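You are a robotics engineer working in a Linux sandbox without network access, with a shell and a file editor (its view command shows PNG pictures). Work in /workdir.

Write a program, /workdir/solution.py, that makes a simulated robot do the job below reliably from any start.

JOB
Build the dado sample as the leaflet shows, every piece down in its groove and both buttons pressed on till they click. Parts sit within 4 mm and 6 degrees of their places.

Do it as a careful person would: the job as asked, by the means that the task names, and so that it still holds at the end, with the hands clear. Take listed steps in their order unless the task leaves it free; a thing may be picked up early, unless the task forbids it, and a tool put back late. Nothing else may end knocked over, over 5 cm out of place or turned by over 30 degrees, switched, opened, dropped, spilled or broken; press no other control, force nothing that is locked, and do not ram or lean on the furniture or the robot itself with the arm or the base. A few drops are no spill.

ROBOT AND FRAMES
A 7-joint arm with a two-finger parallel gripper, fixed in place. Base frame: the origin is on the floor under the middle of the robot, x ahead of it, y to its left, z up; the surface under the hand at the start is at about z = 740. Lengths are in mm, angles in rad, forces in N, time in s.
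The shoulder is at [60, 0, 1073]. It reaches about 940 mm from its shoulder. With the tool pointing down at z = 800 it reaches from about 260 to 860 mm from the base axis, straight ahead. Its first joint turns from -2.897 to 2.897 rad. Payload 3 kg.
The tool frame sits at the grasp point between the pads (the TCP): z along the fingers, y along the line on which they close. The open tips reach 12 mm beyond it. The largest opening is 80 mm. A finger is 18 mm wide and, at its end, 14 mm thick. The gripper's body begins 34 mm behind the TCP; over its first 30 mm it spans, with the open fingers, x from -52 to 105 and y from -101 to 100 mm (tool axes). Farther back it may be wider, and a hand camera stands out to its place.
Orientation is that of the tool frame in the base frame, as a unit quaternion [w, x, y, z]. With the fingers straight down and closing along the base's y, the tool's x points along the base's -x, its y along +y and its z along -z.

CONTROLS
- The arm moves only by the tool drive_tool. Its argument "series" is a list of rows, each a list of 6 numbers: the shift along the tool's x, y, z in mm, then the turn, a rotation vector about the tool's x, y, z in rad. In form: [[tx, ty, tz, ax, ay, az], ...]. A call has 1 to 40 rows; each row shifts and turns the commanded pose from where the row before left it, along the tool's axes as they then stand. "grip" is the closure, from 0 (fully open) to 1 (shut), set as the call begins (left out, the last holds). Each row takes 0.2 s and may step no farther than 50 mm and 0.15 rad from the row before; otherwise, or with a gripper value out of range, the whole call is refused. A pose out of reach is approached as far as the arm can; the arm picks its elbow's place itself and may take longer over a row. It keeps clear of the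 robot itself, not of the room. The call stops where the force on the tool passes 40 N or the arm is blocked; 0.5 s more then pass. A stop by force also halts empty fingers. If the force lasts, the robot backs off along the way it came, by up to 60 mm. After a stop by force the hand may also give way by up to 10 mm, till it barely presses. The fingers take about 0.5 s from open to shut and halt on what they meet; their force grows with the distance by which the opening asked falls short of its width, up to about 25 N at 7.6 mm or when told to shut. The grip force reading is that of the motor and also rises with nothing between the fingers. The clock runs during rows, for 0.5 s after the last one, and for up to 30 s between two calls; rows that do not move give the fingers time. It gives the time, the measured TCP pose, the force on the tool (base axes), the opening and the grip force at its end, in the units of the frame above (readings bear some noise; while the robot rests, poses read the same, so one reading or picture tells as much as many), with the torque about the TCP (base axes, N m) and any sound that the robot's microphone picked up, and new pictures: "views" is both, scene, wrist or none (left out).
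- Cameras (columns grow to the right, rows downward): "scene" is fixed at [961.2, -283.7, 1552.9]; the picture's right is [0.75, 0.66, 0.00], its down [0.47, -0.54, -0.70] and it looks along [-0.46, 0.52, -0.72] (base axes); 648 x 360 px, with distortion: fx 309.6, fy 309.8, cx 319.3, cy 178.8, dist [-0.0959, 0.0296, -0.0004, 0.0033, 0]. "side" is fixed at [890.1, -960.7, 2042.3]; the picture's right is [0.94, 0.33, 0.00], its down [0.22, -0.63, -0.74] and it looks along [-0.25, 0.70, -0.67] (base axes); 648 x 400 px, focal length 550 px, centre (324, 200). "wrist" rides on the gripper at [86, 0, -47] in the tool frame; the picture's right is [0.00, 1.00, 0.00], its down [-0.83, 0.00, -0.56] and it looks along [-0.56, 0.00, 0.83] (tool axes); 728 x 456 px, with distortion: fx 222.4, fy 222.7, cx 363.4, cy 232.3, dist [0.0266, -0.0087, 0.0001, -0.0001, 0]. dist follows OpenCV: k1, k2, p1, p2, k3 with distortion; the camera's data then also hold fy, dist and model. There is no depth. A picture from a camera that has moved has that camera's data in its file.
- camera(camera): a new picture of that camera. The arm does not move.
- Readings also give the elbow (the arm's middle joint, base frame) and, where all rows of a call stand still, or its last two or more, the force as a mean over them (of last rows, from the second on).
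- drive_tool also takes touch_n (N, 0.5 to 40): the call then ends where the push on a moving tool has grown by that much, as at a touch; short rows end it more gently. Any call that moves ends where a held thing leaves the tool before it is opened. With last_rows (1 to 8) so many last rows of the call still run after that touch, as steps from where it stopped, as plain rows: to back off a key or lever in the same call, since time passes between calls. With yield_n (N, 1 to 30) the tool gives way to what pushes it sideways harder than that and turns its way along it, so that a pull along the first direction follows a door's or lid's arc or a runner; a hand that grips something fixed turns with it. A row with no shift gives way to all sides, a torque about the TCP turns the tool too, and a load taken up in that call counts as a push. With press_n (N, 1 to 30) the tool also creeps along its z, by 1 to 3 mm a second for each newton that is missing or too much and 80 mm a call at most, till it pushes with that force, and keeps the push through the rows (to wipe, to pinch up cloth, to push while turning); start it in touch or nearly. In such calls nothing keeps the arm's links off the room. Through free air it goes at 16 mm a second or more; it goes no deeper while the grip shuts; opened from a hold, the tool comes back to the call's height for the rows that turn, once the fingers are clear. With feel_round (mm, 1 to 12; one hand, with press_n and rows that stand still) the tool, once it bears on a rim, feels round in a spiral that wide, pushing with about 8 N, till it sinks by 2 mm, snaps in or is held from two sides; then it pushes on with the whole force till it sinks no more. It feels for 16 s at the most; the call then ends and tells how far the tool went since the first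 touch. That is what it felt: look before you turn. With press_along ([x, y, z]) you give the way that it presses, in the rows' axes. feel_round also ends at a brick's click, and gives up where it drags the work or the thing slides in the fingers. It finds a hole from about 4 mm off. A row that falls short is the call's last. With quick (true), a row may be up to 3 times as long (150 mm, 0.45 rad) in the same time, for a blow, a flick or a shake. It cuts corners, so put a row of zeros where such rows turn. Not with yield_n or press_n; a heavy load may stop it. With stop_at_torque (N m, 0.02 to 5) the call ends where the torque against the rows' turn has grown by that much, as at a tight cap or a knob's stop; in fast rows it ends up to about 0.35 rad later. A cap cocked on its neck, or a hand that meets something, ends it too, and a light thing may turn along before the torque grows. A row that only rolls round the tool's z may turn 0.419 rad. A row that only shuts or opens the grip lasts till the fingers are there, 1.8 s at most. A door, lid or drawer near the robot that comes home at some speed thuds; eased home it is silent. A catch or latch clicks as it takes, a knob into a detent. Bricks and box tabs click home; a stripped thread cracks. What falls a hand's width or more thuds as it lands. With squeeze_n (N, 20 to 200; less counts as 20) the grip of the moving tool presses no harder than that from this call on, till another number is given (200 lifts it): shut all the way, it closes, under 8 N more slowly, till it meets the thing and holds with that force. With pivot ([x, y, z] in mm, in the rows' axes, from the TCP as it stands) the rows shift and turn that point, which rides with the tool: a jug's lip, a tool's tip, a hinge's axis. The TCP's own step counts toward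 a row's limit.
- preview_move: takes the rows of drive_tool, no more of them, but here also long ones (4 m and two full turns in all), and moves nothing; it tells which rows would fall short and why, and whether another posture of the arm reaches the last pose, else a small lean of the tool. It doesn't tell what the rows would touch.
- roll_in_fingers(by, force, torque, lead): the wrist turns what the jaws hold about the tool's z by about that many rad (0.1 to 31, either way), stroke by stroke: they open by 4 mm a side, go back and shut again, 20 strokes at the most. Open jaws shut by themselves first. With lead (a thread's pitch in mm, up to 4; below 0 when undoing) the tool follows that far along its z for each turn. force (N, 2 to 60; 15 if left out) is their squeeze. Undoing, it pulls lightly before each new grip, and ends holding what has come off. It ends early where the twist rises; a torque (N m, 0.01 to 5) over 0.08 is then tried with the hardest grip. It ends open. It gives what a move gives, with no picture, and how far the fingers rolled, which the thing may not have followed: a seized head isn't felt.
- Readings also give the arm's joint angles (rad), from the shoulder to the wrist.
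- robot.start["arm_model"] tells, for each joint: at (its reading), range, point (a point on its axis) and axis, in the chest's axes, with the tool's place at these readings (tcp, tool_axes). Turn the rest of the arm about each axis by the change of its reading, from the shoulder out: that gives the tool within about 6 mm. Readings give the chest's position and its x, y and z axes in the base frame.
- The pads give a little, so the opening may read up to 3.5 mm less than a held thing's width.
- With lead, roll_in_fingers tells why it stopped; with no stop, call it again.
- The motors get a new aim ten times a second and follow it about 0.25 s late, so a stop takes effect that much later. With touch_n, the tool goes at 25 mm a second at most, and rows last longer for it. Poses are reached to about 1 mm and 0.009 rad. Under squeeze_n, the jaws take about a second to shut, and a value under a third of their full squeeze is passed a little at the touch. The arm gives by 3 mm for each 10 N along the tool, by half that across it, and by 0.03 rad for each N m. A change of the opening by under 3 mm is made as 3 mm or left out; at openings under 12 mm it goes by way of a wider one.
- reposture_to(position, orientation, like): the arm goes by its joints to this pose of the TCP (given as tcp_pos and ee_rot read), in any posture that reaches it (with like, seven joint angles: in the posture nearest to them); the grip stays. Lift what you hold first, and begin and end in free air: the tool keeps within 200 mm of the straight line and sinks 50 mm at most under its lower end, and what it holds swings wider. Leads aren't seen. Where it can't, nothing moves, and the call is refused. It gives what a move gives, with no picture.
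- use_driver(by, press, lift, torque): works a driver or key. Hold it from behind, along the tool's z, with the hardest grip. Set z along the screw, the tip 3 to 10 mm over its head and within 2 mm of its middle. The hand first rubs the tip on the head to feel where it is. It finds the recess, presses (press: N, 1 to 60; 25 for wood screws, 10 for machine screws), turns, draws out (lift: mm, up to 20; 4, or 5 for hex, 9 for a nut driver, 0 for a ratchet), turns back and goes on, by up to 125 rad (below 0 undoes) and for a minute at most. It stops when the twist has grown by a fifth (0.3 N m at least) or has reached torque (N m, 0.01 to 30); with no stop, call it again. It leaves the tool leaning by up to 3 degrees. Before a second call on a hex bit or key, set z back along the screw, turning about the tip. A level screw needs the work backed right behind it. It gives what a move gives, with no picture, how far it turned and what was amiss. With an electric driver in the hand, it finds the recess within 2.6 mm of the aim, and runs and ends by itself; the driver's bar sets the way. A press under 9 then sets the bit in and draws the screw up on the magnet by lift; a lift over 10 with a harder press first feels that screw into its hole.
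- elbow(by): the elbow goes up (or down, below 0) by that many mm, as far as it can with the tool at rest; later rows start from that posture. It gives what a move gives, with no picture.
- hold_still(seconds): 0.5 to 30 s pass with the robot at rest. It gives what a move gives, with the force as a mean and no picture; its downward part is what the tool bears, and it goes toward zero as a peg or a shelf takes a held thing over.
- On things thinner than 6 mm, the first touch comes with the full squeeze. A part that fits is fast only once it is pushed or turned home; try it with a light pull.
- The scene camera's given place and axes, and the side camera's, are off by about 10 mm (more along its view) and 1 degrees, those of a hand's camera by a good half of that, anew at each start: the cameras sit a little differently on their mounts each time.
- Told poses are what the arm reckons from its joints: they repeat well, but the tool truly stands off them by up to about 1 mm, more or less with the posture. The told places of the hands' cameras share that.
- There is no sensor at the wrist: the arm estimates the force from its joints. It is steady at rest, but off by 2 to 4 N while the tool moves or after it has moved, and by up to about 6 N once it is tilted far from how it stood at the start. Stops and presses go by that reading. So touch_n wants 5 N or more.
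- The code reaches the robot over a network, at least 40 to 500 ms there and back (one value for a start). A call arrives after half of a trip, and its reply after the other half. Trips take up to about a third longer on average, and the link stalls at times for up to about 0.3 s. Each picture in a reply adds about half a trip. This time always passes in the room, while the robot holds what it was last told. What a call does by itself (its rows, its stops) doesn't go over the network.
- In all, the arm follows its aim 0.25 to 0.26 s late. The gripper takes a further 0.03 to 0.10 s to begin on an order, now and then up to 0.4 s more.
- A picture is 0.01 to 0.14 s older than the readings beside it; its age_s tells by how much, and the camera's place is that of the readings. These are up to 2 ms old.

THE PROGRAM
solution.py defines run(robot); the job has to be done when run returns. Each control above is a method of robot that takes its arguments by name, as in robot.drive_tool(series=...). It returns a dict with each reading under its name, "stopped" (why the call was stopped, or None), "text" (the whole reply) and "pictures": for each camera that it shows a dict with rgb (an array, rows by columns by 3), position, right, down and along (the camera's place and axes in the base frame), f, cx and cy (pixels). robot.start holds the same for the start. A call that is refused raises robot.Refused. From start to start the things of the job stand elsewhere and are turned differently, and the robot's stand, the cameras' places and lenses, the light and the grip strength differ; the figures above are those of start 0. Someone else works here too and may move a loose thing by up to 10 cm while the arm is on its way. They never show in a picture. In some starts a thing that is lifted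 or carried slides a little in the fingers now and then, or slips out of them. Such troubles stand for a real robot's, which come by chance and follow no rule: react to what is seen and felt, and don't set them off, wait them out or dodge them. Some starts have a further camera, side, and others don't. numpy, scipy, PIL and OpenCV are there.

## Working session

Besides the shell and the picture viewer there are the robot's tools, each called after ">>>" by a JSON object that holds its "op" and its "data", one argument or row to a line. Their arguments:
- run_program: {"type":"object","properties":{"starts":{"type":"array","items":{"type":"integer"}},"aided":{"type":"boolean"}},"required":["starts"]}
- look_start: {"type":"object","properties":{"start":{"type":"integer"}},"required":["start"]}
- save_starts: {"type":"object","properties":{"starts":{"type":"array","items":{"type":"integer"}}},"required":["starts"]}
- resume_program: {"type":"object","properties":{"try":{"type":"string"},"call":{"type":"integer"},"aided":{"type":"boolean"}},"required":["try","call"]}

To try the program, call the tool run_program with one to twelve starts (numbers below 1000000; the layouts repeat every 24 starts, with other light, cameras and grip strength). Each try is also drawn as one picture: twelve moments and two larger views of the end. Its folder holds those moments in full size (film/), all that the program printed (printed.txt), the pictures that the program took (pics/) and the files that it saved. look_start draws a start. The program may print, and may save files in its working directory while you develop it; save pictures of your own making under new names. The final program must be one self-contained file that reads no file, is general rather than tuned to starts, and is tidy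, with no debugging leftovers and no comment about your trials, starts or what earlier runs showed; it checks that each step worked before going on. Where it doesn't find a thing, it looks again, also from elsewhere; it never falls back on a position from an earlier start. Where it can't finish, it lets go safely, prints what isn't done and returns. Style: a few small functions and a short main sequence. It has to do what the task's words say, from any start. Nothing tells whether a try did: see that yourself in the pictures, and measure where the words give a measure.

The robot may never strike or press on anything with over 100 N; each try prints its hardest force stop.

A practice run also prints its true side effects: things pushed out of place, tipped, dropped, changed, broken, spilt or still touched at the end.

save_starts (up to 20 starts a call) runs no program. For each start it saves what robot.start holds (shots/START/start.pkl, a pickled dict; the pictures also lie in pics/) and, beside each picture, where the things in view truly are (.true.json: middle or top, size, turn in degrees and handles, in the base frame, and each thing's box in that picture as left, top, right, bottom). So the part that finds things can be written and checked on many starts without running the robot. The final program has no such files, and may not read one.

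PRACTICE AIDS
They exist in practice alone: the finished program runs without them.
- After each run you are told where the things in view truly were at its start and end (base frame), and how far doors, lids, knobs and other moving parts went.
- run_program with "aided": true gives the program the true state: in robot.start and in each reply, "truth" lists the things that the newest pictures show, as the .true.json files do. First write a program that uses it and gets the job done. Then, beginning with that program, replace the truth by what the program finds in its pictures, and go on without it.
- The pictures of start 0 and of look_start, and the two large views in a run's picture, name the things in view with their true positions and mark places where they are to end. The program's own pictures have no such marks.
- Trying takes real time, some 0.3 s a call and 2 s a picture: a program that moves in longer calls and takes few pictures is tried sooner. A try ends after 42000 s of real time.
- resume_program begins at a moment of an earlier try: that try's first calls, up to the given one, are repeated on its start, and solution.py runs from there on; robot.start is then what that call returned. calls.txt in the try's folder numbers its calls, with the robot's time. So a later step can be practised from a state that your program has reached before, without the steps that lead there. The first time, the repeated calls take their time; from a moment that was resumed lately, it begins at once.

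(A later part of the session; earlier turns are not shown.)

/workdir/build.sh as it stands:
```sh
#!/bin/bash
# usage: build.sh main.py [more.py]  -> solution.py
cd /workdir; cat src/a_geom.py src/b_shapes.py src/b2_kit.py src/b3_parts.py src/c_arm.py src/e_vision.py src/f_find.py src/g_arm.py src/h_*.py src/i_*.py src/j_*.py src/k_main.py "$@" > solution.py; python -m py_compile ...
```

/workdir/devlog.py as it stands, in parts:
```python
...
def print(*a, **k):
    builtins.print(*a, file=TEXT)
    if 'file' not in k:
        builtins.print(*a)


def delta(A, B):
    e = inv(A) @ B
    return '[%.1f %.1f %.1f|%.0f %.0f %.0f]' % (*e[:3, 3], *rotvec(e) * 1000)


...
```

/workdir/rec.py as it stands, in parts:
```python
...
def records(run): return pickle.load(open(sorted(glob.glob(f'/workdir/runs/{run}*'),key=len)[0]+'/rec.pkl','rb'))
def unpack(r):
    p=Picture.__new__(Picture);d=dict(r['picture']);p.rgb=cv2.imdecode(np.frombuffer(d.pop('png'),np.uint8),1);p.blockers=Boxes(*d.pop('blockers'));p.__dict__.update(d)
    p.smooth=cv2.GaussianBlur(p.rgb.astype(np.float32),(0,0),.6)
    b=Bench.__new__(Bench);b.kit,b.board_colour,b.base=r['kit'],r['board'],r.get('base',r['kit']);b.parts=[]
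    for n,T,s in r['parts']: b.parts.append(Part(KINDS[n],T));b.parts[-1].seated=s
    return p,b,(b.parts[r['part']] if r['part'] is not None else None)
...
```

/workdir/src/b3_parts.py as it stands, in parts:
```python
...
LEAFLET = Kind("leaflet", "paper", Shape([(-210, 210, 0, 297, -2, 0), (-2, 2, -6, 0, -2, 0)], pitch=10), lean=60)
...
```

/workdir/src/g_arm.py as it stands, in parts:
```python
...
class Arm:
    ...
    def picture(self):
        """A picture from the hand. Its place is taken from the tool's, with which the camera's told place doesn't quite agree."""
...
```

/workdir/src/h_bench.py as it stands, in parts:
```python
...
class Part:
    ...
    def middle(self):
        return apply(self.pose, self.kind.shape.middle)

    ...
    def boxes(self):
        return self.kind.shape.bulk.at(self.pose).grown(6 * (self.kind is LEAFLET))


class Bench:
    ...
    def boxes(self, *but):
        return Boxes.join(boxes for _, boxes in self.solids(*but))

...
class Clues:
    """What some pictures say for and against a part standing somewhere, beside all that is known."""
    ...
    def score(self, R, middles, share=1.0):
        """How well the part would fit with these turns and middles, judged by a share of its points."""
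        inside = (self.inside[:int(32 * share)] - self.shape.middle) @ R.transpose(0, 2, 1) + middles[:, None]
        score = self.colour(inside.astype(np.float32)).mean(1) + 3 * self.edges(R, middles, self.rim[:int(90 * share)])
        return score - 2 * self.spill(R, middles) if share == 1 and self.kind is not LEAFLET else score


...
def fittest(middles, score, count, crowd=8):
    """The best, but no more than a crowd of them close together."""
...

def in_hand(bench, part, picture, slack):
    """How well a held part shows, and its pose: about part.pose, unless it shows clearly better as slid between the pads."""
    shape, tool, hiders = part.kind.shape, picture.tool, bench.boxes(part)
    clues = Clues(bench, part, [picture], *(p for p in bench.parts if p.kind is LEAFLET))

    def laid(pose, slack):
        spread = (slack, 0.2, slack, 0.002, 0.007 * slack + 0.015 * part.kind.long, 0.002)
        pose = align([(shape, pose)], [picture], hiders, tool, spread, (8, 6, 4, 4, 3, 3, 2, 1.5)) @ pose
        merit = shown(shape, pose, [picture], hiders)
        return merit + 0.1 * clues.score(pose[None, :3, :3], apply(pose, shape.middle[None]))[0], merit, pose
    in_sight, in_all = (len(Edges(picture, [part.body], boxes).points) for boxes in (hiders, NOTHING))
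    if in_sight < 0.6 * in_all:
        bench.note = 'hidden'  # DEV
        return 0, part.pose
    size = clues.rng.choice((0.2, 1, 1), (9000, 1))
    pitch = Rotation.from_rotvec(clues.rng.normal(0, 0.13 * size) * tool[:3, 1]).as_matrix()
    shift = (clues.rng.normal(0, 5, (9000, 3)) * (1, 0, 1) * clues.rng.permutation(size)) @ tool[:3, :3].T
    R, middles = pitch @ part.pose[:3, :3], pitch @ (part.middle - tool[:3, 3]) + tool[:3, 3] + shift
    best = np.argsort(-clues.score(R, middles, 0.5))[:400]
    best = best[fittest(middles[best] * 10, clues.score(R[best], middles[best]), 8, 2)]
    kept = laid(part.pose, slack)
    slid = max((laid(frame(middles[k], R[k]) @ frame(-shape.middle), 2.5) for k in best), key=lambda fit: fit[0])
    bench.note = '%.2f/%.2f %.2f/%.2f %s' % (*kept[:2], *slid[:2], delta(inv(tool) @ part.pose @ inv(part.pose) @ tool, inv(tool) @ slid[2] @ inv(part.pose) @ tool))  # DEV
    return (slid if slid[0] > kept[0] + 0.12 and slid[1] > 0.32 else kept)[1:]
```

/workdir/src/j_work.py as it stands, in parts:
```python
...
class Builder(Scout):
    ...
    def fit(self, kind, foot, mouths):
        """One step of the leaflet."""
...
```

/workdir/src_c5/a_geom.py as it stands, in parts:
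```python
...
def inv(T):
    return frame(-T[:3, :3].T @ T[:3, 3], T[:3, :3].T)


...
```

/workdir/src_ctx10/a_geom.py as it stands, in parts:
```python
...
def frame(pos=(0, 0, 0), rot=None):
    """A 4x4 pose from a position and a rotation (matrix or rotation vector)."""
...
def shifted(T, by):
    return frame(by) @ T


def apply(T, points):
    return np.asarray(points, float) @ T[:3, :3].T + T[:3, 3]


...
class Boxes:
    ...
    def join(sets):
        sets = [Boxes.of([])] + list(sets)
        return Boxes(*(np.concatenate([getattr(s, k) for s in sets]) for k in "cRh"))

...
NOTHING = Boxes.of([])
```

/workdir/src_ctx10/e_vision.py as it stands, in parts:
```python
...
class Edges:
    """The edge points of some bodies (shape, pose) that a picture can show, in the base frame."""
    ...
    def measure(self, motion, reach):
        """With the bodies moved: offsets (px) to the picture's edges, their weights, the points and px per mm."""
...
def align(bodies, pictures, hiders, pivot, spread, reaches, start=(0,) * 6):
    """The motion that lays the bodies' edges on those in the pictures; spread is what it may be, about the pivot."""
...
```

```bash
cd /workdir && python - <<'EOF'
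from ed import *
s=open('src/h_bench.py').read()
i=s.index('def in_hand(')
s=s[:i]+'''Fit = namedtuple("Fit", "score level merit pose")  # level: how well those edges show that tell the part's height


def in_hand(bench, part, picture, slack):
    """How well a held part shows, and its pose: about part.pose, unless it shows clearly better as slid between the pads."""
    shape, tool, hiders = part.kind.shape, picture.tool, bench.boxes(part)
    clues = Clues(bench, part, [picture], *(p for p in bench.parts if p.kind is LEAFLET))

    def laid(pose, slack, first=(8, 6, 4)):
        spread = (slack, 0.2, slack, 0.002, 0.007 * slack + 0.015 * part.kind.long, 0.002)
        pose = align([(shape, pose)], [picture], hiders, tool, spread, (*first, 4, 3, 3, 2, 1.5)) @ pose
        _, weights, _, push = Edges(picture, [(shape, pose)], hiders).measure(np.eye(4), 2.5)
        merit, level = weights.sum() / (len(weights) + 30), weights @ np.abs(push[:, 2]) / (np.abs(push[:, 2]).sum() + 10)
        return Fit(merit + 0.1 * clues.score(pose[None, :3, :3], apply(pose, shape.middle[None]))[0], level, merit, pose)
    in_sight, in_all = (len(Edges(picture, [part.body], boxes).points) for boxes in (hiders, NOTHING))
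    if in_sight < 0.6 * in_all:
        bench.note = 'hidden'  # DEV
        return 0, part.pose
    size = clues.rng.choice((0.2, 1, 1), (9000, 1))
    pitch = Rotation.from_rotvec(clues.rng.normal(0, 0.13 * size) * tool[:3, 1]).as_matrix()
    shift = (clues.rng.normal(0, 5, (9000, 3)) * (1, 0, 1) * clues.rng.permutation(size)) @ tool[:3, :3].T
    R, middles = pitch @ part.pose[:3, :3], pitch @ (part.middle - tool[:3, 3]) + tool[:3, 3] + shift
    likeliest = np.argsort(-clues.score(R, middles, 0.5))[:400]
    likeliest = likeliest[fittest(middles[likeliest] * 10, clues.score(R[likeliest], middles[likeliest]), 8, 2)]
    best = laid(part.pose, slack)
    sunk = max((laid(shifted(part.pose, -by * Z), 0.8, ()) for by in range(2, 22, 2)), key=lambda fit: fit.level + fit.score)
    slid = max((laid(frame(middles[k], R[k]) @ frame(-shape.middle), 2.5) for k in likeliest), key=lambda fit: fit.level + fit.score)
    bench.note = ' '.join('%.2f/%.2f/%.2f' % fit[:3] for fit in (best, sunk, slid)) + ' %.1f ' % (part.pose - sunk.pose)[2, 3] + delta(np.eye(4), inv(tool) @ slid.pose @ inv(part.pose) @ tool)  # DEV
    if sunk.level > best.level + 0.12 and sunk.score > best.score:
        best = sunk
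    if slid.score > best.score + 0.12 and slid.level > best.level and slid.merit > 0.32:
        best = slid
    return best.merit, best.pose
'''
open('src/h_bench.py','w').write(s)
EOF
cat > t67.py <<'EOF'
# in_hand regression
from rec import *
import collections
rng=np.random.default_rng(1);st=collections.defaultdict(lambda:np.zeros(3,int))
for run in sys.argv[1:]:
    R=records(run)
    for k,r in enumerate(R):
        if r['tag']!='held' or R[k-1]['tag']=='held': continue
        p,b,part=unpack(r);T=part.pose.copy();key=part.kind.name[:4]
        def off(pose): return np.linalg.norm(apply(pose,part.kind.shape.corners)-apply(T,part.kind.shape.corners),axis=1).max()
        m,pose=in_hand(b,part,p,.8)
        if m==0: continue
        st[key][0]+=1
        if off(pose)>1.5 and m>.22: print('  ',run[4:],k,key,'%.2f moved %.1f'%(m,off(pose)),b.note);st[key][1]+=1;T=pose
        part.pose=shifted(p.tool@frame((rng.normal(0,.5),0,0),rng.normal(0,.01)*Y)@inv(p.tool)@T,rng.uniform(3,14)*Z)
        m,pose=in_hand(b,part,p,.8)
        st[key][2]+=off(pose)>2
print({k:v.tolist() for k,v in st.items()})
EOF
export OMP_NUM_THREADS=1; python t67.py 030_start{0,7,19,9,12,13,15} > o1.txt & python t67.py 030_start{1,11,20,16,17} 029_start{6,21} > o2.txt; wait; cat o1.txt o2.txt | cut -c1-200
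```

```text
   start7 66 bead 0.51 moved 4.7 0.59/0.03/0.48 0.64/0.25/0.51 0.70/0.27/0.56 4.7 [-1.9 0.0 5.9|1 -11 0]
   start19 18 shoe 0.37 moved 3.6 0.27/0.30/0.27 0.25/0.27/0.24 0.42/0.36/0.37 1.8 [-1.7 0.2 0.3|-0 16 2]
   start19 98 bead 0.38 moved 6.0 0.37/0.05/0.34 0.41/0.30/0.38 0.40/0.16/0.37 6.0 [6.3 0.2 11.8|-0 -129 0]
   start19 135 top  0.40 moved 2.1 0.27/0.45/0.26 0.21/0.34/0.19 0.45/0.50/0.40 1.6 [-1.9 0.0 -0.1|0 -3 -0]
{'shoe': [7, 1, 2], 'skir': [7, 0, 2], 'post': [14, 0, 0], 'bead': [67, 2, 3], 'plin': [26, 0, 2], 'top ': [5, 1, 0], 'chai': [5, 0, 0], 'butt': [14, 0, 1]}
   start11 128 bead 0.53 moved 4.7 0.65/0.03/0.50 0.69/0.37/0.53 0.71/0.40/0.55 4.6 [0.1 -0.0 4.9|1 5 -0]
   start16 27 post 0.64 moved 2.4 0.57/0.15/0.59 0.64/0.48/0.64 0.64/0.48/0.64 2.3 [-0.0 0.0 2.3|-0 -3 0]
   start16 132 bead 0.57 moved 5.8 0.66/0.07/0.53 0.73/0.30/0.57 0.73/0.45/0.57 5.7 [0.1 -0.0 5.3|-1 11 -1]
   start6 90 bead 0.46 moved 1.6 0.51/0.38/0.46 0.49/0.06/0.44 0.55/0.58/0.49 1.7 [2.8 0.0 -0.8|0 -2 0]
{'bead': [67, 3, 11], 'butt': [18, 0, 2], 'shoe': [6, 0, 2], 'skir': [7, 0, 1], 'post': [14, 1, 0], 'plin': [22, 0, 1], 'top ': [7, 0, 0], 'chai': [6, 0, 0]}
```

```bash
cd /workdir
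for f in runs/030_*/log.txt; do echo $f $(grep -E '^ *[0-9]+ +[0-9]+ ' $f | tail -1 | cut -c1-12) $(wc -l < ${f%log.txt}calls.txt); done; ./build.sh devlog.py tmain.py; export OMP_NUM_THREADS=1; head -30 t8.py; nproc; free -g
```

```text
runs/030_start0/log.txt 2460 1578 1018
runs/030_start1/log.txt 2592 1751 1070
runs/030_start11/log.txt 3910 2586 1752
runs/030_start12/log.txt 2345 1407 1024
runs/030_start13/log.txt 3226 2505 1574
runs/030_start15/log.txt 2357 1543 1012
runs/030_start16/log.txt 3945 2690 1627
runs/030_start17/log.txt 502 182 129
runs/030_start19/log.txt 3653 1972 1307
runs/030_start20/log.txt 2546 1570 1093
runs/030_start7/log.txt 3302 1871 1266
runs/030_start9/log.txt 2320 1432 969
from lib import *
from t7 import setup
KINDS={k.name:k for k in (LEAFLET,CHAIR_RAIL,SKIRTING,TOP_RAIL,SHOE,POST,PLINTH,BUTTON,BEADBOARD)}
def world(s):
    P,K,b=setup(s);b.parts=[]
    for n,T in pickle.load(open(f'cache/parts{s}.pkl','rb')):
        if n=='plinth block' and T[2,2]<-.9: T=T@PLINTH.flips[1]
        if n=='button' and abs(T[2,2])>.7 or n=='button' and s in (13,17):
            mid=apply(T,BUTTON.shape.middle);T=frame(mid,X*np.pi*(T[2,2]<.5))@frame(-BUTTON.shape.middle);T=shifted(T,Z*(ground(b.boxes(),mid[None])[0]+8.65-mid[2]))
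        elif n=='button': continue
        b.parts.append(Part(KINDS[n],T))
    return P,K,b
LOG=lambda *a:None
import lib;lib.LOG=LOG;lib.plan_words=lambda *a:''
class Dry(Builder):
    def __init__(s,b,J): s.bench,s.out,s.held=b,[],None;s.arm=type('A',(),dict(joints=J))
    def locate(s,p): p.checked+=1
    def hover(s,p,m): return True
    def recover(s): pass
    def shove(s,p,v):
        at=apply(inv(s.bench.kit),p.middle)
        if not v: s.out.append('NONE %s %s'%(p.kind.name,at.round()));raise Trouble('')
        lead=hand_boxes(v.opening).at(v.tool).gap(p.boxes)+2;sh=v.shift-lead*unit(v.shift)
        s.out.append('%s%d l%d (%d,%d)'%('DRAG' if v.press else 'PUSH',v.opening,np.degrees(np.arccos(min(1,-v.tool[2,2]))),*(sh@s.bench.kit[:3,:2]).round()))
        p.pose=levelled(p.kind,shifted(p.pose,sh),s.bench.boxes(p))
    def pick(s,p,m): s.p,s.m=p,m
    def insert(s,place,mouths): s.put_down(place,True)
    def put_down(s,place,last=False):
        p,m,b=s.p,s.m,s.bench
        a=p.pose@m.like@m.hold.tool;c=m.place@m.hold.tool;o=b.boxes(p)
1
               total        used        free      shared  buff/cache   available
Mem:               3           0           2           0           1           3
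Swap:              0           0           0
```

```bash
cd /workdir && export OMP_NUM_THREADS=1; tail -12 t8.py; (timeout 560 python t8.py 2 3 5 8 10 22 23 > o1.txt 2>&1 &); timeout 560 python t8.py 12 15 17 1 13 4 > o2.txt 2>&1; sleep 30; cat o1.txt o2.txt | grep -c . ; cat o1.txt o2.txt | grep -E 'NONE|Error|rror' | cut -c1-300; cat o1.txt | cut -c1-260 | head -14
```

```text
        goal=K@frame(g)
        c=[p for p in b.loose() if p.kind is kind]
        if not c: continue
        p=min(c,key=lambda p:np.linalg.norm(p.middle-goal[:3,3]))
        try:
            if kind is BUTTON: D.stand_up(p)
            D.bring(p,[(goal@l,0) for l in kind.alike],mouths)
        except Trouble as e: D.out.append(str(e))
        p.pose,p.seated=goal,True
    print('==',s,'|'.join(D.out),round(time.time()-t0),flush=True)
if __name__=='__main__':
  for s in map(int,sys.argv[1:]): dry(s)
13
== 2 pos 20/20|bea 0/0@332,-196|pli 10/10@4,-140|pli -35/-35|bea 0/0@-403,-116|pli 0/0@-3,-140|pli -35/-35 26
== 3 pli 0/0@-483,-155|bea 0/0@404,-203|pli -35/-35|bea -0/0@-403,-115|pli -10/-10@4,-139|pli -35/-35 21
== 5 top 0/0@411,-283|bea 0/0@115,-283|pli -35/-35|bea 0/0@-412,-187|bea 0/0@-348,-155|pli -35/-35 22
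== 8 pos -35/-35|bea 0/0@-452,-147|pli -10/-10@-116,-155|pli -35/-35|bea -20/-20@-364,-139|pli -35/-35|bea -0/-0@-404,-203|bea -35/-35@-124,-155|bea 20/20 24
== 10 pli 0/0@-404,-171|bea 0/0@115,-219|pli 0/0@403,-187|pli 55/-35|bea 0/0@-92,-219|bea 0/-0@315,-43|pli 10/10@403,-187|pli 55/-35|cha 20/10 29
== 22 bea 0/0@-403,-43|pli -35/-35|bea -0/0@-411,-179|pli 10/10@28,-147|pli -35/-35 19
== 23 pos -20/-20|bea 0/0@-404,27|bea 0/0@131,-284|pli -35/-35|bea 0/0@-404,-132|pli -35/-35 32
```

```bash
cd /workdir && rm -rf src_ctx12 && cp -r src src_ctx12 && ./build.sh devlog.py tmain.py
```

```text
(no output)
```

>>> {"op": "run_program", "data": {
  "starts": [12,15,17,26,27,29,32,34,46,47,35,40]
}}

```text
start 12: the program crashed; ended at 57 s after 45 calls; force stops 0; side effects: none; picture: runs/031_start12/film.png
truly, at the start (base frame, mm): beadboard middle [357.0, 378.0, 813.0], turned -45.0 degrees; beadboard middle [400.0, 421.0, 813.0], turned -45.0 degrees; beadboard middle [442.0, 463.0, 813.0], turned -45.0 degrees; beadboard middle [484.0, 505.0, 813.0], turned -45.0 degrees; fluted post middle [199.0, 606.0, 755.0], turned 62.0 degrees; plinth block middle [415.0, 559.0, 783.0], turned 127.0 degrees; beadboard middle [732.0, 3.0, 813.0], turned -45.0 degrees; beadboard middle [774.0, 46.0, 813.0], turned -45.0 degrees; beadboard middle [817.0, 88.0, 813.0], turned -45.0 degrees; beadboard middle [859.0, 131.0, 813.0], turned -45.0 degrees; fluted post middle [899.0, 72.0, 841.0], turned -35.0 degrees; plinth block middle [753.0, 107.0, 783.0], turned -26.0 degrees; skirting board middle [621.0, 267.0, 776.0], turned -45.0 degrees; shoe moulding middle [590.0, 236.0, 761.0], turned -45.0 degrees; grooved top rail middle [556.0, 202.0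, 766.0], turned -45.0 degrees; chair rail middle [514.0, 160.0, 761.0], turned -45.0 degrees
truly, at the end (base frame, mm): beadboard middle [357.0, 378.0, 813.0], turned -45.0 degrees; beadboard middle [400.0, 421.0, 813.0], turned -45.0 degrees; beadboard middle [442.0, 463.0, 813.0], turned -45.0 degrees; beadboard middle [484.0, 505.0, 813.0], turned -45.0 degrees; fluted post middle [199.0, 606.0, 755.0], turned 62.0 degrees; plinth block middle [415.0, 559.0, 783.0], turned 127.0 degrees; beadboard middle [732.0, 3.0, 813.0], turned -45.0 degrees; beadboard middle [774.0, 46.0, 813.0], turned -45.0 degrees; beadboard middle [817.0, 88.0, 813.0], turned -45.0 degrees; beadboard middle [859.0, 131.0, 813.0], turned -45.0 degrees; fluted post middle [899.0, 72.0, 841.0], turned -35.0 degrees; plinth block middle [753.0, 107.0, 783.0], turned -26.0 degrees; skirting board middle [621.0, 267.0, 776.0], turned -45.0 degrees; shoe moulding middle [590.0, 236.0, 761.0], turned -45.0 degrees; grooved top rail middle [556.0, 202.0, 766.0], turned -45.0 degrees; chair rail middle [514.0, 160.0, 761.0], turned -45.0 degrees
Traceback (most recent call last):
  File "solution.py", line 1882, in run
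    return real_run(Spy(robot))
  File "solution.py", line 1787, in run
    builder.take_stock()
    ~~~~~~~~~~~~~~~~~~^^
  File "solution.py", line 1421, in take_stock
    doubtful += [part] * (sure < LIKELY + 0.3 and kind is not LEAFLET)
                ~~~~~~~^~~~~~~~~~~~~~~~~~~~~~~~~~~~~~~~~~~~~~~~~~~~~~~
TypeError: can't multiply sequence by non-int of type 'numpy.bool'

start 15: the program crashed; ended at 56 s after 41 calls; force stops 0; side effects: none; picture: runs/031_start15/film.png
truly, at the start (base frame, mm): beadboard middle [286.0, 520.0, 813.0], turned -45.0 degrees; beadboard middle [329.0, 562.0, 813.0], turned -45.0 degrees; beadboard middle [371.0, 604.0, 813.0], turned -45.0 degrees; beadboard middle [414.0, 647.0, 813.0], turned -45.0 degrees; fluted post middle [213.0, 701.0, 829.0], turned -108.0 degrees; plinth block middle [497.0, 660.0, 783.0], turned 170.0 degrees; beadboard middle [661.0, 145.0, 813.0], turned -45.0 degrees; beadboard middle [704.0, 187.0, 813.0], turned -45.0 degrees; beadboard middle [746.0, 230.0, 813.0], turned -45.0 degrees; beadboard middle [788.0, 272.0, 813.0], turned -45.0 degrees; fluted post middle [891.0, 100.0, 829.0], turned 33.0 degrees; plinth block middle [941.0, 163.0, 771.0], turned -4.0 degrees; skirting board middle [550.0, 409.0, 776.0], turned -45.0 degrees; shoe moulding middle [519.0, 377.0, 761.0], turned -45.0 degrees; grooved top rail middle [485.0, 344.0, 766.0], turned -45.0 degrees; chair rail middle [443.0, 302.0, 761.0], turned -45.0 degrees
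truly, at the end (base frame, mm): beadboard middle [286.0, 520.0, 813.0], turned -45.0 degrees; beadboard middle [329.0, 562.0, 813.0], turned -45.0 degrees; beadboard middle [371.0, 604.0, 813.0], turned -45.0 degrees; beadboard middle [414.0, 647.0, 813.0], turned -45.0 degrees; fluted post middle [213.0, 701.0, 829.0], turned -108.0 degrees; plinth block middle [497.0, 660.0, 783.0], turned 170.0 degrees; beadboard middle [661.0, 145.0, 813.0], turned -45.0 degrees; beadboard middle [704.0, 187.0, 813.0], turned -45.0 degrees; beadboard middle [746.0, 230.0, 813.0], turned -45.0 degrees; beadboard middle [788.0, 272.0, 813.0], turned -45.0 degrees; fluted post middle [891.0, 100.0, 829.0], turned 33.0 degrees; plinth block middle [941.0, 163.0, 771.0], turned -4.0 degrees; skirting board middle [550.0, 409.0, 776.0], turned -45.0 degrees; shoe moulding middle [519.0, 377.0, 761.0], turned -45.0 degrees; grooved top rail middle [485.0, 344.0, 766.0], turned -45.0 degrees; chair rail middle [443.0, 302.0, 761.0], turned -45.0 degrees
Traceback (most recent call last):
  File "solution.py", line 1882, in run
    return real_run(Spy(robot))
  File "solution.py", line 1787, in run
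    builder.take_stock()
    ~~~~~~~~~~~~~~~~~~^^
  File "solution.py", line 1421, in take_stock
    doubtful += [part] * (sure < LIKELY + 0.3 and kind is not LEAFLET)
                ~~~~~~~^~~~~~~~~~~~~~~~~~~~~~~~~~~~~~~~~~~~~~~~~~~~~~~
TypeError: can't multiply sequence by non-int of type 'numpy.bool'

start 17: the program crashed; ended at 55 s after 45 calls; force stops 0; side effects: none; picture: runs/031_start17/film.png
truly, at the start (base frame, mm): beadboard middle [570.0, 115.0, 813.0], turned -90.0 degrees; beadboard middle [630.0, 115.0, 813.0], turned -90.0 degrees; beadboard middle [690.0, 115.0, 813.0], turned -90.0 degrees; beadboard middle [750.0, 115.0, 813.0], turned -90.0 degrees; fluted post middle [642.0, 248.0, 841.0], turned 37.0 degrees; plinth block middle [787.0, 265.0, 783.0], turned -103.0 degrees; beadboard middle [570.0, -415.0, 813.0], turned -90.0 degrees; beadboard middle [630.0, -415.0, 813.0], turned -90.0 degrees; beadboard middle [690.0, -415.0, 813.0], turned -90.0 degrees; beadboard middle [750.0, -415.0, 813.0], turned -90.0 degrees; fluted post middle [563.0, -702.0, 758.0], turned 18.0 degrees; plinth block middle [523.0, -526.0, 783.0], turned 139.0 degrees; skirting board middle [678.0, -150.0, 776.0], turned -90.0 degrees; shoe moulding middle [634.0, -150.0, 761.0], turned -90.0 degrees; grooved top rail middle [586.0, -150.0, 766.0], turned -90.0 degrees; chair rail middle [527.0, -150.0, 761.0], turned -90.0 degrees
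truly, at the end (base frame, mm): beadboard middle [570.0, 115.0, 813.0], turned -90.0 degrees; beadboard middle [630.0, 115.0, 813.0], turned -90.0 degrees; beadboard middle [690.0, 115.0, 813.0], turned -90.0 degrees; beadboard middle [750.0, 115.0, 813.0], turned -90.0 degrees; fluted post middle [642.0, 248.0, 841.0], turned 37.0 degrees; plinth block middle [787.0, 265.0, 783.0], turned -103.0 degrees; beadboard middle [570.0, -415.0, 813.0], turned -90.0 degrees; beadboard middle [630.0, -415.0, 813.0], turned -90.0 degrees; beadboard middle [690.0, -415.0, 813.0], turned -90.0 degrees; beadboard middle [750.0, -415.0, 813.0], turned -90.0 degrees; fluted post middle [563.0, -702.0, 758.0], turned 18.0 degrees; plinth block middle [523.0, -526.0, 783.0], turned 139.0 degrees; skirting board middle [678.0, -150.0, 776.0], turned -90.0 degrees; shoe moulding middle [634.0, -150.0, 761.0], turned -90.0 degrees; grooved top rail middle [586.0, -150.0, 766.0], turned -90.0 degrees; chair rail middle [527.0, -150.0, 761.0], turned -90.0 degrees
Traceback (most recent call last):
  File "solution.py", line 1882, in run
    return real_run(Spy(robot))
  File "solution.py", line 1787, in run
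    builder.take_stock()
    ~~~~~~~~~~~~~~~~~~^^
  File "solution.py", line 1421, in take_stock
    doubtful += [part] * (sure < LIKELY + 0.3 and kind is not LEAFLET)
                ~~~~~~~^~~~~~~~~~~~~~~~~~~~~~~~~~~~~~~~~~~~~~~~~~~~~~~
TypeError: can't multiply sequence by non-int of type 'numpy.bool'

start 26: the program crashed; ended at 51 s after 42 calls; force stops 0; side effects: none; picture: runs/031_start26/film.png
truly, at the start (base frame, mm): beadboard middle [216.0, 449.0, 813.0], turned -45.0 degrees; beadboard middle [258.0, 491.0, 813.0], turned -45.0 degrees; beadboard middle [301.0, 534.0, 813.0], turned -45.0 degrees; beadboard middle [343.0, 576.0, 813.0], turned -45.0 degrees; fluted post middle [291.0, 727.0, 841.0], turned 168.0 degrees; plinth block middle [150.0, 519.0, 783.0], turned -44.0 degrees; beadboard middle [590.0, 74.0, 813.0], turned -45.0 degrees; beadboard middle [633.0, 117.0, 813.0], turned -45.0 degrees; beadboard middle [675.0, 159.0, 813.0], turned -45.0 degrees; beadboard middle [718.0, 201.0, 813.0], turned -45.0 degrees; fluted post middle [871.0, 133.0, 841.0], turned -128.0 degrees; plinth block middle [655.0, -47.0, 783.0], turned 105.0 degrees; skirting board middle [479.0, 338.0, 776.0], turned -45.0 degrees; shoe moulding middle [448.0, 307.0, 761.0], turned -45.0 degrees; grooved top rail middle [414.0, 273.0, 766.0], turned -45.0 degrees; chair rail middle [373.0, 231.0, 761.0], turned -45.0 degrees
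truly, at the end (base frame, mm): beadboard middle [216.0, 449.0, 813.0], turned -45.0 degrees; beadboard middle [258.0, 491.0, 813.0], turned -45.0 degrees; beadboard middle [301.0, 534.0, 813.0], turned -45.0 degrees; beadboard middle [343.0, 576.0, 813.0], turned -45.0 degrees; fluted post middle [291.0, 727.0, 841.0], turned 168.0 degrees; plinth block middle [150.0, 519.0, 783.0], turned -44.0 degrees; beadboard middle [590.0, 74.0, 813.0], turned -45.0 degrees; beadboard middle [633.0, 117.0, 813.0], turned -45.0 degrees; beadboard middle [675.0, 159.0, 813.0], turned -45.0 degrees; beadboard middle [718.0, 201.0, 813.0], turned -45.0 degrees; fluted post middle [871.0, 133.0, 841.0], turned -128.0 degrees; plinth block middle [655.0, -47.0, 783.0], turned 105.0 degrees; skirting board middle [479.0, 338.0, 776.0], turned -45.0 degrees; shoe moulding middle [448.0, 307.0, 761.0], turned -45.0 degrees; grooved top rail middle [414.0, 273.0, 766.0], turned -45.0 degrees; chair rail middle [373.0, 231.0, 761.0], turned -45.0 degrees
Traceback (most recent call last):
  File "solution.py", line 1882, in run
    return real_run(Spy(robot))
  File "solution.py", line 1787, in run
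    builder.take_stock()
    ~~~~~~~~~~~~~~~~~~^^
  File "solution.py", line 1421, in take_stock
    doubtful += [part] * (sure < LIKELY + 0.3 and kind is not LEAFLET)
                ~~~~~~~^~~~~~~~~~~~~~~~~~~~~~~~~~~~~~~~~~~~~~~~~~~~~~~
TypeError: can't multiply sequence by non-int of type 'numpy.bool'

start 27: the program crashed; ended at 70 s after 42 calls; force stops 0; side effects: none; picture: runs/031_start27/film.png
truly, at the start (base frame, mm): beadboard middle [216.0, 449.0, 813.0], turned -45.0 degrees; beadboard middle [258.0, 491.0, 813.0], turned -45.0 degrees; beadboard middle [301.0, 534.0, 813.0], turned -45.0 degrees; beadboard middle [343.0, 576.0, 813.0], turned -45.0 degrees; fluted post middle [151.0, 504.0, 841.0], turned 94.0 degrees; plinth block middle [402.0, 624.0, 783.0], turned -144.0 degrees; beadboard middle [590.0, 74.0, 813.0], turned -45.0 degrees; beadboard middle [633.0, 117.0, 813.0], turned -45.0 degrees; beadboard middle [675.0, 159.0, 813.0], turned -45.0 degrees; beadboard middle [718.0, 201.0, 813.0], turned -45.0 degrees; fluted post middle [791.0, 200.0, 841.0], turned 27.0 degrees; plinth block middle [584.0, 172.0, 783.0], turned 33.0 degrees; skirting board middle [479.0, 338.0, 776.0], turned -45.0 degrees; shoe moulding middle [448.0, 307.0, 761.0], turned -45.0 degrees; grooved top rail middle [414.0, 273.0, 766.0], turned -45.0 degrees; chair rail middle [373.0, 231.0, 761.0], turned -45.0 degrees
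truly, at the end (base frame, mm): beadboard middle [216.0, 449.0, 813.0], turned -45.0 degrees; beadboard middle [258.0, 491.0, 813.0], turned -45.0 degrees; beadboard middle [301.0, 534.0, 813.0], turned -45.0 degrees; beadboard middle [343.0, 576.0, 813.0], turned -45.0 degrees; fluted post middle [151.0, 504.0, 841.0], turned 94.0 degrees; plinth block middle [402.0, 624.0, 783.0], turned -144.0 degrees; beadboard middle [590.0, 74.0, 813.0], turned -45.0 degrees; beadboard middle [633.0, 117.0, 813.0], turned -45.0 degrees; beadboard middle [675.0, 159.0, 813.0], turned -45.0 degrees; beadboard middle [718.0, 201.0, 813.0], turned -45.0 degrees; fluted post middle [791.0, 200.0, 841.0], turned 27.0 degrees; plinth block middle [584.0, 172.0, 783.0], turned 33.0 degrees; skirting board middle [479.0, 338.0, 776.0], turned -45.0 degrees; shoe moulding middle [448.0, 307.0, 761.0], turned -45.0 degrees; grooved top rail middle [414.0, 273.0, 766.0], turned -45.0 degrees; chair rail middle [373.0, 231.0, 761.0], turned -45.0 degrees
Traceback (most recent call last):
  File "solution.py", line 1882, in run
    return real_run(Spy(robot))
  File "solution.py", line 1787, in run
    builder.take_stock()
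    ~~~~~~~~~~~~~~~~~~^^
  File "solution.py", line 1421, in take_stock
    doubtful += [part] * (sure < LIKELY + 0.3 and kind is not LEAFLET)
                ~~~~~~~^~~~~~~~~~~~~~~~~~~~~~~~~~~~~~~~~~~~~~~~~~~~~~~
TypeError: can't multiply sequence by non-int of type 'numpy.bool'

start 29: the program crashed; ended at 55 s after 44 calls; force stops 0; side effects: none; picture: runs/031_start29/film.png
truly, at the start (base frame, mm): beadboard middle [322.0, 484.0, 813.0], turned -45.0 degrees; beadboard middle [364.0, 527.0, 813.0], turned -45.0 degrees; beadboard middle [407.0, 569.0, 813.0], turned -45.0 degrees; beadboard middle [449.0, 612.0, 813.0], turned -45.0 degrees; fluted post middle [380.0, 619.0, 841.0], turned -38.0 degrees; plinth block middle [195.0, 628.0, 771.0], turned 73.0 degrees; beadboard middle [697.0, 109.0, 813.0], turned -45.0 degrees; beadboard middle [739.0, 152.0, 813.0], turned -45.0 degrees; beadboard middle [781.0, 194.0, 813.0], turned -45.0 degrees; beadboard middle [824.0, 237.0, 813.0], turned -45.0 degrees; fluted post middle [897.0, 90.0, 841.0], turned -146.0 degrees; plinth block middle [609.0, 54.0, 771.0], turned 7.0 degrees; skirting board middle [586.0, 373.0, 776.0], turned -45.0 degrees; shoe moulding middle [566.0, 319.0, 761.0], turned -43.0 degrees; grooved top rail middle [520.0, 308.0, 766.0], turned -45.0 degrees; chair rail middle [479.0, 266.0, 761.0], turned -45.0 degrees
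truly, at the end (base frame, mm): beadboard middle [322.0, 484.0, 813.0], turned -45.0 degrees; beadboard middle [364.0, 527.0, 813.0], turned -45.0 degrees; beadboard middle [407.0, 569.0, 813.0], turned -45.0 degrees; beadboard middle [449.0, 612.0, 813.0], turned -45.0 degrees; fluted post middle [380.0, 619.0, 841.0], turned -38.0 degrees; plinth block middle [195.0, 628.0, 771.0], turned 73.0 degrees; beadboard middle [697.0, 109.0, 813.0], turned -45.0 degrees; beadboard middle [739.0, 152.0, 813.0], turned -45.0 degrees; beadboard middle [781.0, 194.0, 813.0], turned -45.0 degrees; beadboard middle [824.0, 237.0, 813.0], turned -45.0 degrees; fluted post middle [897.0, 90.0, 841.0], turned -146.0 degrees; plinth block middle [609.0, 54.0, 771.0], turned 7.0 degrees; skirting board middle [586.0, 373.0, 776.0], turned -45.0 degrees; shoe moulding middle [566.0, 319.0, 761.0], turned -43.0 degrees; grooved top rail middle [520.0, 308.0, 766.0], turned -45.0 degrees; chair rail middle [479.0, 266.0, 761.0], turned -45.0 degrees
Traceback (most recent call last):
  File "solution.py", line 1882, in run
    return real_run(Spy(robot))
  File "solution.py", line 1787, in run
    builder.take_stock()
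    ~~~~~~~~~~~~~~~~~~^^
  File "solution.py", line 1421, in take_stock
    doubtful += [part] * (sure < LIKELY + 0.3 and kind is not LEAFLET)
                ~~~~~~~^~~~~~~~~~~~~~~~~~~~~~~~~~~~~~~~~~~~~~~~~~~~~~~
TypeError: can't multiply sequence by non-int of type 'numpy.bool'

start 32: the program crashed; ended at 62 s after 44 calls; force stops 0; side effects: none; picture: runs/031_start32/film.png
truly, at the start (base frame, mm): beadboard middle [428.0, 378.0, 813.0], turned -45.0 degrees; beadboard middle [470.0, 421.0, 813.0], turned -45.0 degrees; beadboard middle [513.0, 463.0, 813.0], turned -45.0 degrees; beadboard middle [555.0, 506.0, 813.0], turned -45.0 degrees; fluted post middle [344.0, 486.0, 841.0], turned 46.0 degrees; plinth block middle [396.0, 327.0, 783.0], turned 87.0 degrees; beadboard middle [803.0, 4.0, 813.0], turned -45.0 degrees; beadboard middle [845.0, 46.0, 813.0], turned -45.0 degrees; beadboard middle [887.0, 88.0, 813.0], turned -45.0 degrees; beadboard middle [930.0, 131.0, 813.0], turned -45.0 degrees; fluted post middle [959.0, -37.0, 841.0], turned 161.0 degrees; plinth block middle [762.0, 71.0, 783.0], turned -106.0 degrees; skirting board middle [692.0, 267.0, 776.0], turned -45.0 degrees; shoe moulding middle [660.0, 236.0, 761.0], turned -45.0 degrees; grooved top rail middle [626.0, 202.0, 766.0], turned -45.0 degrees; chair rail middle [614.0, 129.0, 761.0], turned 134.0 degrees
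truly, at the end (base frame, mm): beadboard middle [428.0, 378.0, 813.0], turned -45.0 degrees; beadboard middle [470.0, 421.0, 813.0], turned -45.0 degrees; beadboard middle [513.0, 463.0, 813.0], turned -45.0 degrees; beadboard middle [555.0, 506.0, 813.0], turned -45.0 degrees; fluted post middle [344.0, 486.0, 841.0], turned 46.0 degrees; plinth block middle [396.0, 327.0, 783.0], turned 87.0 degrees; beadboard middle [803.0, 4.0, 813.0], turned -45.0 degrees; beadboard middle [845.0, 46.0, 813.0], turned -45.0 degrees; beadboard middle [887.0, 88.0, 813.0], turned -45.0 degrees; beadboard middle [930.0, 131.0, 813.0], turned -45.0 degrees; fluted post middle [959.0, -37.0, 841.0], turned 161.0 degrees; plinth block middle [762.0, 71.0, 783.0], turned -106.0 degrees; skirting board middle [692.0, 267.0, 776.0], turned -45.0 degrees; shoe moulding middle [660.0, 236.0, 761.0], turned -45.0 degrees; grooved top rail middle [626.0, 202.0, 766.0], turned -45.0 degrees; chair rail middle [614.0, 129.0, 761.0], turned 134.0 degrees
Traceback (most recent call last):
  File "solution.py", line 1882, in run
    return real_run(Spy(robot))
  File "solution.py", line 1787, in run
    builder.take_stock()
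    ~~~~~~~~~~~~~~~~~~^^
  File "solution.py", line 1421, in take_stock
    doubtful += [part] * (sure < LIKELY + 0.3 and kind is not LEAFLET)
                ~~~~~~~^~~~~~~~~~~~~~~~~~~~~~~~~~~~~~~~~~~~~~~~~~~~~~~
TypeError: can't multiply sequence by non-int of type 'numpy.bool'

start 34: the program crashed; ended at 50 s after 41 calls; force stops 0; side effects: none; picture: runs/031_start34/film.png
truly, at the start (base frame, mm): beadboard middle [145.0, 520.0, 813.0], turned -45.0 degrees; beadboard middle [188.0, 562.0, 813.0], turned -45.0 degrees; beadboard middle [230.0, 605.0, 813.0], turned -45.0 degrees; beadboard middle [272.0, 647.0, 813.0], turned -45.0 degrees; fluted post middle [168.0, 759.0, 841.0], turned 6.0 degrees; plinth block middle [54.0, 725.0, 748.0], turned 61.0 degrees; beadboard middle [520.0, 145.0, 813.0], turned -45.0 degrees; beadboard middle [562.0, 187.0, 813.0], turned -45.0 degrees; beadboard middle [605.0, 230.0, 813.0], turned -45.0 degrees; beadboard middle [647.0, 272.0, 813.0], turned -45.0 degrees; fluted post middle [576.0, 53.0, 841.0], turned -76.0 degrees; plinth block middle [724.0, 375.0, 748.0], turned 95.0 degrees; skirting board middle [409.0, 409.0, 776.0], turned -45.0 degrees; shoe moulding middle [378.0, 378.0, 761.0], turned -45.0 degrees; grooved top rail middle [344.0, 344.0, 766.0], turned -45.0 degrees; chair rail middle [235.0, 324.0, 758.0], turned -51.0 degrees
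truly, at the end (base frame, mm): beadboard middle [145.0, 520.0, 813.0], turned -45.0 degrees; beadboard middle [188.0, 562.0, 813.0], turned -45.0 degrees; beadboard middle [230.0, 605.0, 813.0], turned -45.0 degrees; beadboard middle [272.0, 647.0, 813.0], turned -45.0 degrees; fluted post middle [168.0, 759.0, 841.0], turned 6.0 degrees; plinth block middle [54.0, 725.0, 748.0], turned 61.0 degrees; beadboard middle [520.0, 145.0, 813.0], turned -45.0 degrees; beadboard middle [562.0, 187.0, 813.0], turned -45.0 degrees; beadboard middle [605.0, 230.0, 813.0], turned -45.0 degrees; beadboard middle [647.0, 272.0, 813.0], turned -45.0 degrees; fluted post middle [576.0, 53.0, 841.0], turned -76.0 degrees; plinth block middle [724.0, 375.0, 748.0], turned 95.0 degrees; skirting board middle [409.0, 409.0, 776.0], turned -45.0 degrees; shoe moulding middle [378.0, 378.0, 761.0], turned -45.0 degrees; grooved top rail middle [344.0, 344.0, 766.0], turned -45.0 degrees; chair rail middle [235.0, 324.0, 758.0], turned -51.0 degrees
Traceback (most recent call last):
  File "solution.py", line 1882, in run
    return real_run(Spy(robot))
  File "solution.py", line 1787, in run
    builder.take_stock()
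    ~~~~~~~~~~~~~~~~~~^^
  File "solution.py", line 1421, in take_stock
    doubtful += [part] * (sure < LIKELY + 0.3 and kind is not LEAFLET)
                ~~~~~~~^~~~~~~~~~~~~~~~~~~~~~~~~~~~~~~~~~~~~~~~~~~~~~~
TypeError: can't multiply sequence by non-int of type 'numpy.bool'

start 46: the program crashed; ended at 64 s after 43 calls; force stops 0; side effects: none; picture: runs/031_start46/film.png
truly, at the start (base frame, mm): beadboard middle [357.0, 378.0, 813.0], turned -45.0 degrees; beadboard middle [400.0, 421.0, 813.0], turned -45.0 degrees; beadboard middle [442.0, 463.0, 813.0], turned -45.0 degrees; beadboard middle [484.0, 505.0, 813.0], turned -45.0 degrees; fluted post middle [245.0, 416.0, 841.0], turned -19.0 degrees; plinth block middle [272.0, 462.0, 783.0], turned 124.0 degrees; beadboard middle [732.0, 3.0, 813.0], turned -45.0 degrees; beadboard middle [774.0, 46.0, 813.0], turned -45.0 degrees; beadboard middle [817.0, 88.0, 813.0], turned -45.0 degrees; beadboard middle [859.0, 131.0, 813.0], turned -45.0 degrees; fluted post middle [808.0, 327.0, 829.0], turned -62.0 degrees; plinth block middle [883.0, -118.0, 771.0], turned 166.0 degrees; skirting board middle [621.0, 267.0, 776.0], turned -45.0 degrees; shoe moulding middle [590.0, 236.0, 761.0], turned -45.0 degrees; grooved top rail middle [556.0, 202.0, 766.0], turned -45.0 degrees; chair rail middle [514.0, 160.0, 761.0], turned -45.0 degrees
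truly, at the end (base frame, mm): beadboard middle [357.0, 378.0, 813.0], turned -45.0 degrees; beadboard middle [400.0, 421.0, 813.0], turned -45.0 degrees; beadboard middle [442.0, 463.0, 813.0], turned -45.0 degrees; beadboard middle [484.0, 505.0, 813.0], turned -45.0 degrees; fluted post middle [245.0, 416.0, 841.0], turned -19.0 degrees; plinth block middle [272.0, 462.0, 783.0], turned 124.0 degrees; beadboard middle [732.0, 3.0, 813.0], turned -45.0 degrees; beadboard middle [774.0, 46.0, 813.0], turned -45.0 degrees; beadboard middle [817.0, 88.0, 813.0], turned -45.0 degrees; beadboard middle [859.0, 131.0, 813.0], turned -45.0 degrees; fluted post middle [808.0, 327.0, 829.0], turned -62.0 degrees; plinth block middle [883.0, -118.0, 771.0], turned 166.0 degrees; skirting board middle [621.0, 267.0, 776.0], turned -45.0 degrees; shoe moulding middle [590.0, 236.0, 761.0], turned -45.0 degrees; grooved top rail middle [556.0, 202.0, 766.0], turned -45.0 degrees; chair rail middle [514.0, 160.0, 761.0], turned -45.0 degrees
Traceback (most recent call last):
  File "solution.py", line 1882, in run
    return real_run(Spy(robot))
  File "solution.py", line 1787, in run
    builder.take_stock()
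    ~~~~~~~~~~~~~~~~~~^^
  File "solution.py", line 1421, in take_stock
    doubtful += [part] * (sure < LIKELY + 0.3 and kind is not LEAFLET)
                ~~~~~~~^~~~~~~~~~~~~~~~~~~~~~~~~~~~~~~~~~~~~~~~~~~~~~~
TypeError: can't multiply sequence by non-int of type 'numpy.bool'

start 47: the program crashed; ended at 57 s after 41 calls; force stops 0; side effects: none; picture: runs/031_start47/film.png
truly, at the start (base frame, mm): beadboard middle [286.0, 449.0, 813.0], turned -45.0 degrees; beadboard middle [329.0, 491.0, 813.0], turned -45.0 degrees; beadboard middle [371.0, 534.0, 813.0], turned -45.0 degrees; beadboard middle [414.0, 576.0, 813.0], turned -45.0 degrees; fluted post middle [285.0, 640.0, 841.0], turned -111.0 degrees; plinth block middle [257.0, 493.0, 783.0], turned -30.0 degrees; beadboard middle [661.0, 74.0, 813.0], turned -45.0 degrees; beadboard middle [704.0, 117.0, 813.0], turned -45.0 degrees; beadboard middle [746.0, 159.0, 813.0], turned -45.0 degrees; beadboard middle [788.0, 201.0, 813.0], turned -45.0 degrees; fluted post middle [854.0, 249.0, 841.0], turned 32.0 degrees; plinth block middle [730.0, 18.0, 783.0], turned -176.0 degrees; skirting board middle [550.0, 338.0, 776.0], turned -45.0 degrees; shoe moulding middle [519.0, 307.0, 761.0], turned -45.0 degrees; grooved top rail middle [485.0, 273.0, 766.0], turned -45.0 degrees; chair rail middle [443.0, 231.0, 761.0], turned -45.0 degrees
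truly, at the end (base frame, mm): beadboard middle [286.0, 449.0, 813.0], turned -45.0 degrees; beadboard middle [329.0, 491.0, 813.0], turned -45.0 degrees; beadboard middle [371.0, 534.0, 813.0], turned -45.0 degrees; beadboard middle [414.0, 576.0, 813.0], turned -45.0 degrees; fluted post middle [285.0, 640.0, 841.0], turned -111.0 degrees; plinth block middle [257.0, 493.0, 783.0], turned -30.0 degrees; beadboard middle [661.0, 74.0, 813.0], turned -45.0 degrees; beadboard middle [704.0, 117.0, 813.0], turned -45.0 degrees; beadboard middle [746.0, 159.0, 813.0], turned -45.0 degrees; beadboard middle [788.0, 201.0, 813.0], turned -45.0 degrees; fluted post middle [854.0, 249.0, 841.0], turned 32.0 degrees; plinth block middle [730.0, 18.0, 783.0], turned -176.0 degrees; skirting board middle [550.0, 338.0, 776.0], turned -45.0 degrees; shoe moulding middle [519.0, 307.0, 761.0], turned -45.0 degrees; grooved top rail middle [485.0, 273.0, 766.0], turned -45.0 degrees; chair rail middle [443.0, 231.0, 761.0], turned -45.0 degrees
Traceback (most recent call last):
  File "solution.py", line 1882, in run
    return real_run(Spy(robot))
  File "solution.py", line 1787, in run
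    builder.take_stock()
    ~~~~~~~~~~~~~~~~~~^^
  File "solution.py", line 1421, in take_stock
    doubtful += [part] * (sure < LIKELY + 0.3 and kind is not LEAFLET)
                ~~~~~~~^~~~~~~~~~~~~~~~~~~~~~~~~~~~~~~~~~~~~~~~~~~~~~~
TypeError: can't multiply sequence by non-int of type 'numpy.bool'

start 35: the program crashed; ended at 58 s after 41 calls; force stops 0; side effects: none; picture: runs/031_start35/film.png
truly, at the start (base frame, mm): beadboard middle [286.0, 378.0, 813.0], turned -45.0 degrees; beadboard middle [329.0, 421.0, 813.0], turned -45.0 degrees; beadboard middle [371.0, 463.0, 813.0], turned -45.0 degrees; beadboard middle [414.0, 505.0, 813.0], turned -45.0 degrees; fluted post middle [103.0, 581.0, 758.0], turned -43.0 degrees; plinth block middle [163.0, 422.0, 783.0], turned -139.0 degrees; beadboard middle [661.0, 3.0, 813.0], turned -45.0 degrees; beadboard middle [704.0, 46.0, 813.0], turned -45.0 degrees; beadboard middle [746.0, 88.0, 813.0], turned -45.0 degrees; beadboard middle [788.0, 131.0, 813.0], turned -45.0 degrees; fluted post middle [963.0, 51.0, 829.0], turned 7.0 degrees; plinth block middle [760.0, 324.0, 771.0], turned 81.0 degrees; skirting board middle [550.0, 267.0, 776.0], turned -45.0 degrees; shoe moulding middle [519.0, 236.0, 761.0], turned -45.0 degrees; grooved top rail middle [485.0, 202.0, 766.0], turned -45.0 degrees; chair rail middle [391.0, 186.0, 761.0], turned 131.0 degrees
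truly, at the end (base frame, mm): beadboard middle [286.0, 378.0, 813.0], turned -45.0 degrees; beadboard middle [329.0, 421.0, 813.0], turned -45.0 degrees; beadboard middle [371.0, 463.0, 813.0], turned -45.0 degrees; beadboard middle [414.0, 505.0, 813.0], turned -45.0 degrees; fluted post middle [103.0, 581.0, 758.0], turned -43.0 degrees; plinth block middle [163.0, 422.0, 783.0], turned -139.0 degrees; beadboard middle [661.0, 3.0, 813.0], turned -45.0 degrees; beadboard middle [704.0, 46.0, 813.0], turned -45.0 degrees; beadboard middle [746.0, 88.0, 813.0], turned -45.0 degrees; beadboard middle [788.0, 131.0, 813.0], turned -45.0 degrees; fluted post middle [963.0, 51.0, 829.0], turned 7.0 degrees; plinth block middle [760.0, 324.0, 771.0], turned 81.0 degrees; skirting board middle [550.0, 267.0, 776.0], turned -45.0 degrees; shoe moulding middle [519.0, 236.0, 761.0], turned -45.0 degrees; grooved top rail middle [485.0, 202.0, 766.0], turned -45.0 degrees; chair rail middle [391.0, 186.0, 761.0], turned 131.0 degrees
Traceback (most recent call last):
  File "solution.py", line 1882, in run
    return real_run(Spy(robot))
  File "solution.py", line 1787, in run
    builder.take_stock()
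    ~~~~~~~~~~~~~~~~~~^^
  File "solution.py", line 1421, in take_stock
    doubtful += [part] * (sure < LIKELY + 0.3 and kind is not LEAFLET)
                ~~~~~~~^~~~~~~~~~~~~~~~~~~~~~~~~~~~~~~~~~~~~~~~~~~~~~~
TypeError: can't multiply sequence by non-int of type 'numpy.bool'

start 40: the program crashed; ended at 51 s after 41 calls; force stops 0; side effects: none; picture: runs/031_start40/film.png
truly, at the start (base frame, mm): beadboard middle [216.0, 449.0, 813.0], turned -45.0 degrees; beadboard middle [258.0, 491.0, 813.0], turned -45.0 degrees; beadboard middle [301.0, 534.0, 813.0], turned -45.0 degrees; beadboard middle [343.0, 576.0, 813.0], turned -45.0 degrees; fluted post middle [307.0, 716.0, 841.0], turned 53.0 degrees; plinth block middle [141.0, 490.0, 783.0], turned 90.0 degrees; beadboard middle [590.0, 74.0, 813.0], turned -45.0 degrees; beadboard middle [633.0, 117.0, 813.0], turned -45.0 degrees; beadboard middle [675.0, 159.0, 813.0], turned -45.0 degrees; beadboard middle [718.0, 202.0, 813.0], turned -45.0 degrees; fluted post middle [873.0, 323.0, 758.0], turned -41.0 degrees; plinth block middle [764.0, 121.0, 783.0], turned -91.0 degrees; skirting board middle [479.0, 338.0, 776.0], turned -45.0 degrees; shoe moulding middle [448.0, 307.0, 761.0], turned -45.0 degrees; grooved top rail middle [414.0, 273.0, 766.0], turned -45.0 degrees; chair rail middle [373.0, 231.0, 761.0], turned -45.0 degrees
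truly, at the end (base frame, mm): beadboard middle [216.0, 449.0, 813.0], turned -45.0 degrees; beadboard middle [258.0, 491.0, 813.0], turned -45.0 degrees; beadboard middle [301.0, 534.0, 813.0], turned -45.0 degrees; beadboard middle [343.0, 576.0, 813.0], turned -45.0 degrees; fluted post middle [307.0, 716.0, 841.0], turned 53.0 degrees; plinth block middle [141.0, 490.0, 783.0], turned 90.0 degrees; beadboard middle [590.0, 74.0, 813.0], turned -45.0 degrees; beadboard middle [633.0, 117.0, 813.0], turned -45.0 degrees; beadboard middle [675.0, 159.0, 813.0], turned -45.0 degrees; beadboard middle [718.0, 202.0, 813.0], turned -45.0 degrees; fluted post middle [873.0, 323.0, 758.0], turned -41.0 degrees; plinth block middle [764.0, 121.0, 783.0], turned -91.0 degrees; skirting board middle [479.0, 338.0, 776.0], turned -45.0 degrees; shoe moulding middle [448.0, 307.0, 761.0], turned -45.0 degrees; grooved top rail middle [414.0, 273.0, 766.0], turned -45.0 degrees; chair rail middle [373.0, 231.0, 761.0], turned -45.0 degrees
Traceback (most recent call last):
  File "solution.py", line 1882, in run
    return real_run(Spy(robot))
  File "solution.py", line 1787, in run
    builder.take_stock()
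    ~~~~~~~~~~~~~~~~~~^^
  File "solution.py", line 1421, in take_stock
    doubtful += [part] * (sure < LIKELY + 0.3 and kind is not LEAFLET)
                ~~~~~~~^~~~~~~~~~~~~~~~~~~~~~~~~~~~~~~~~~~~~~~~~~~~~~~
TypeError: can't multiply sequence by non-int of type 'numpy.bool'
```

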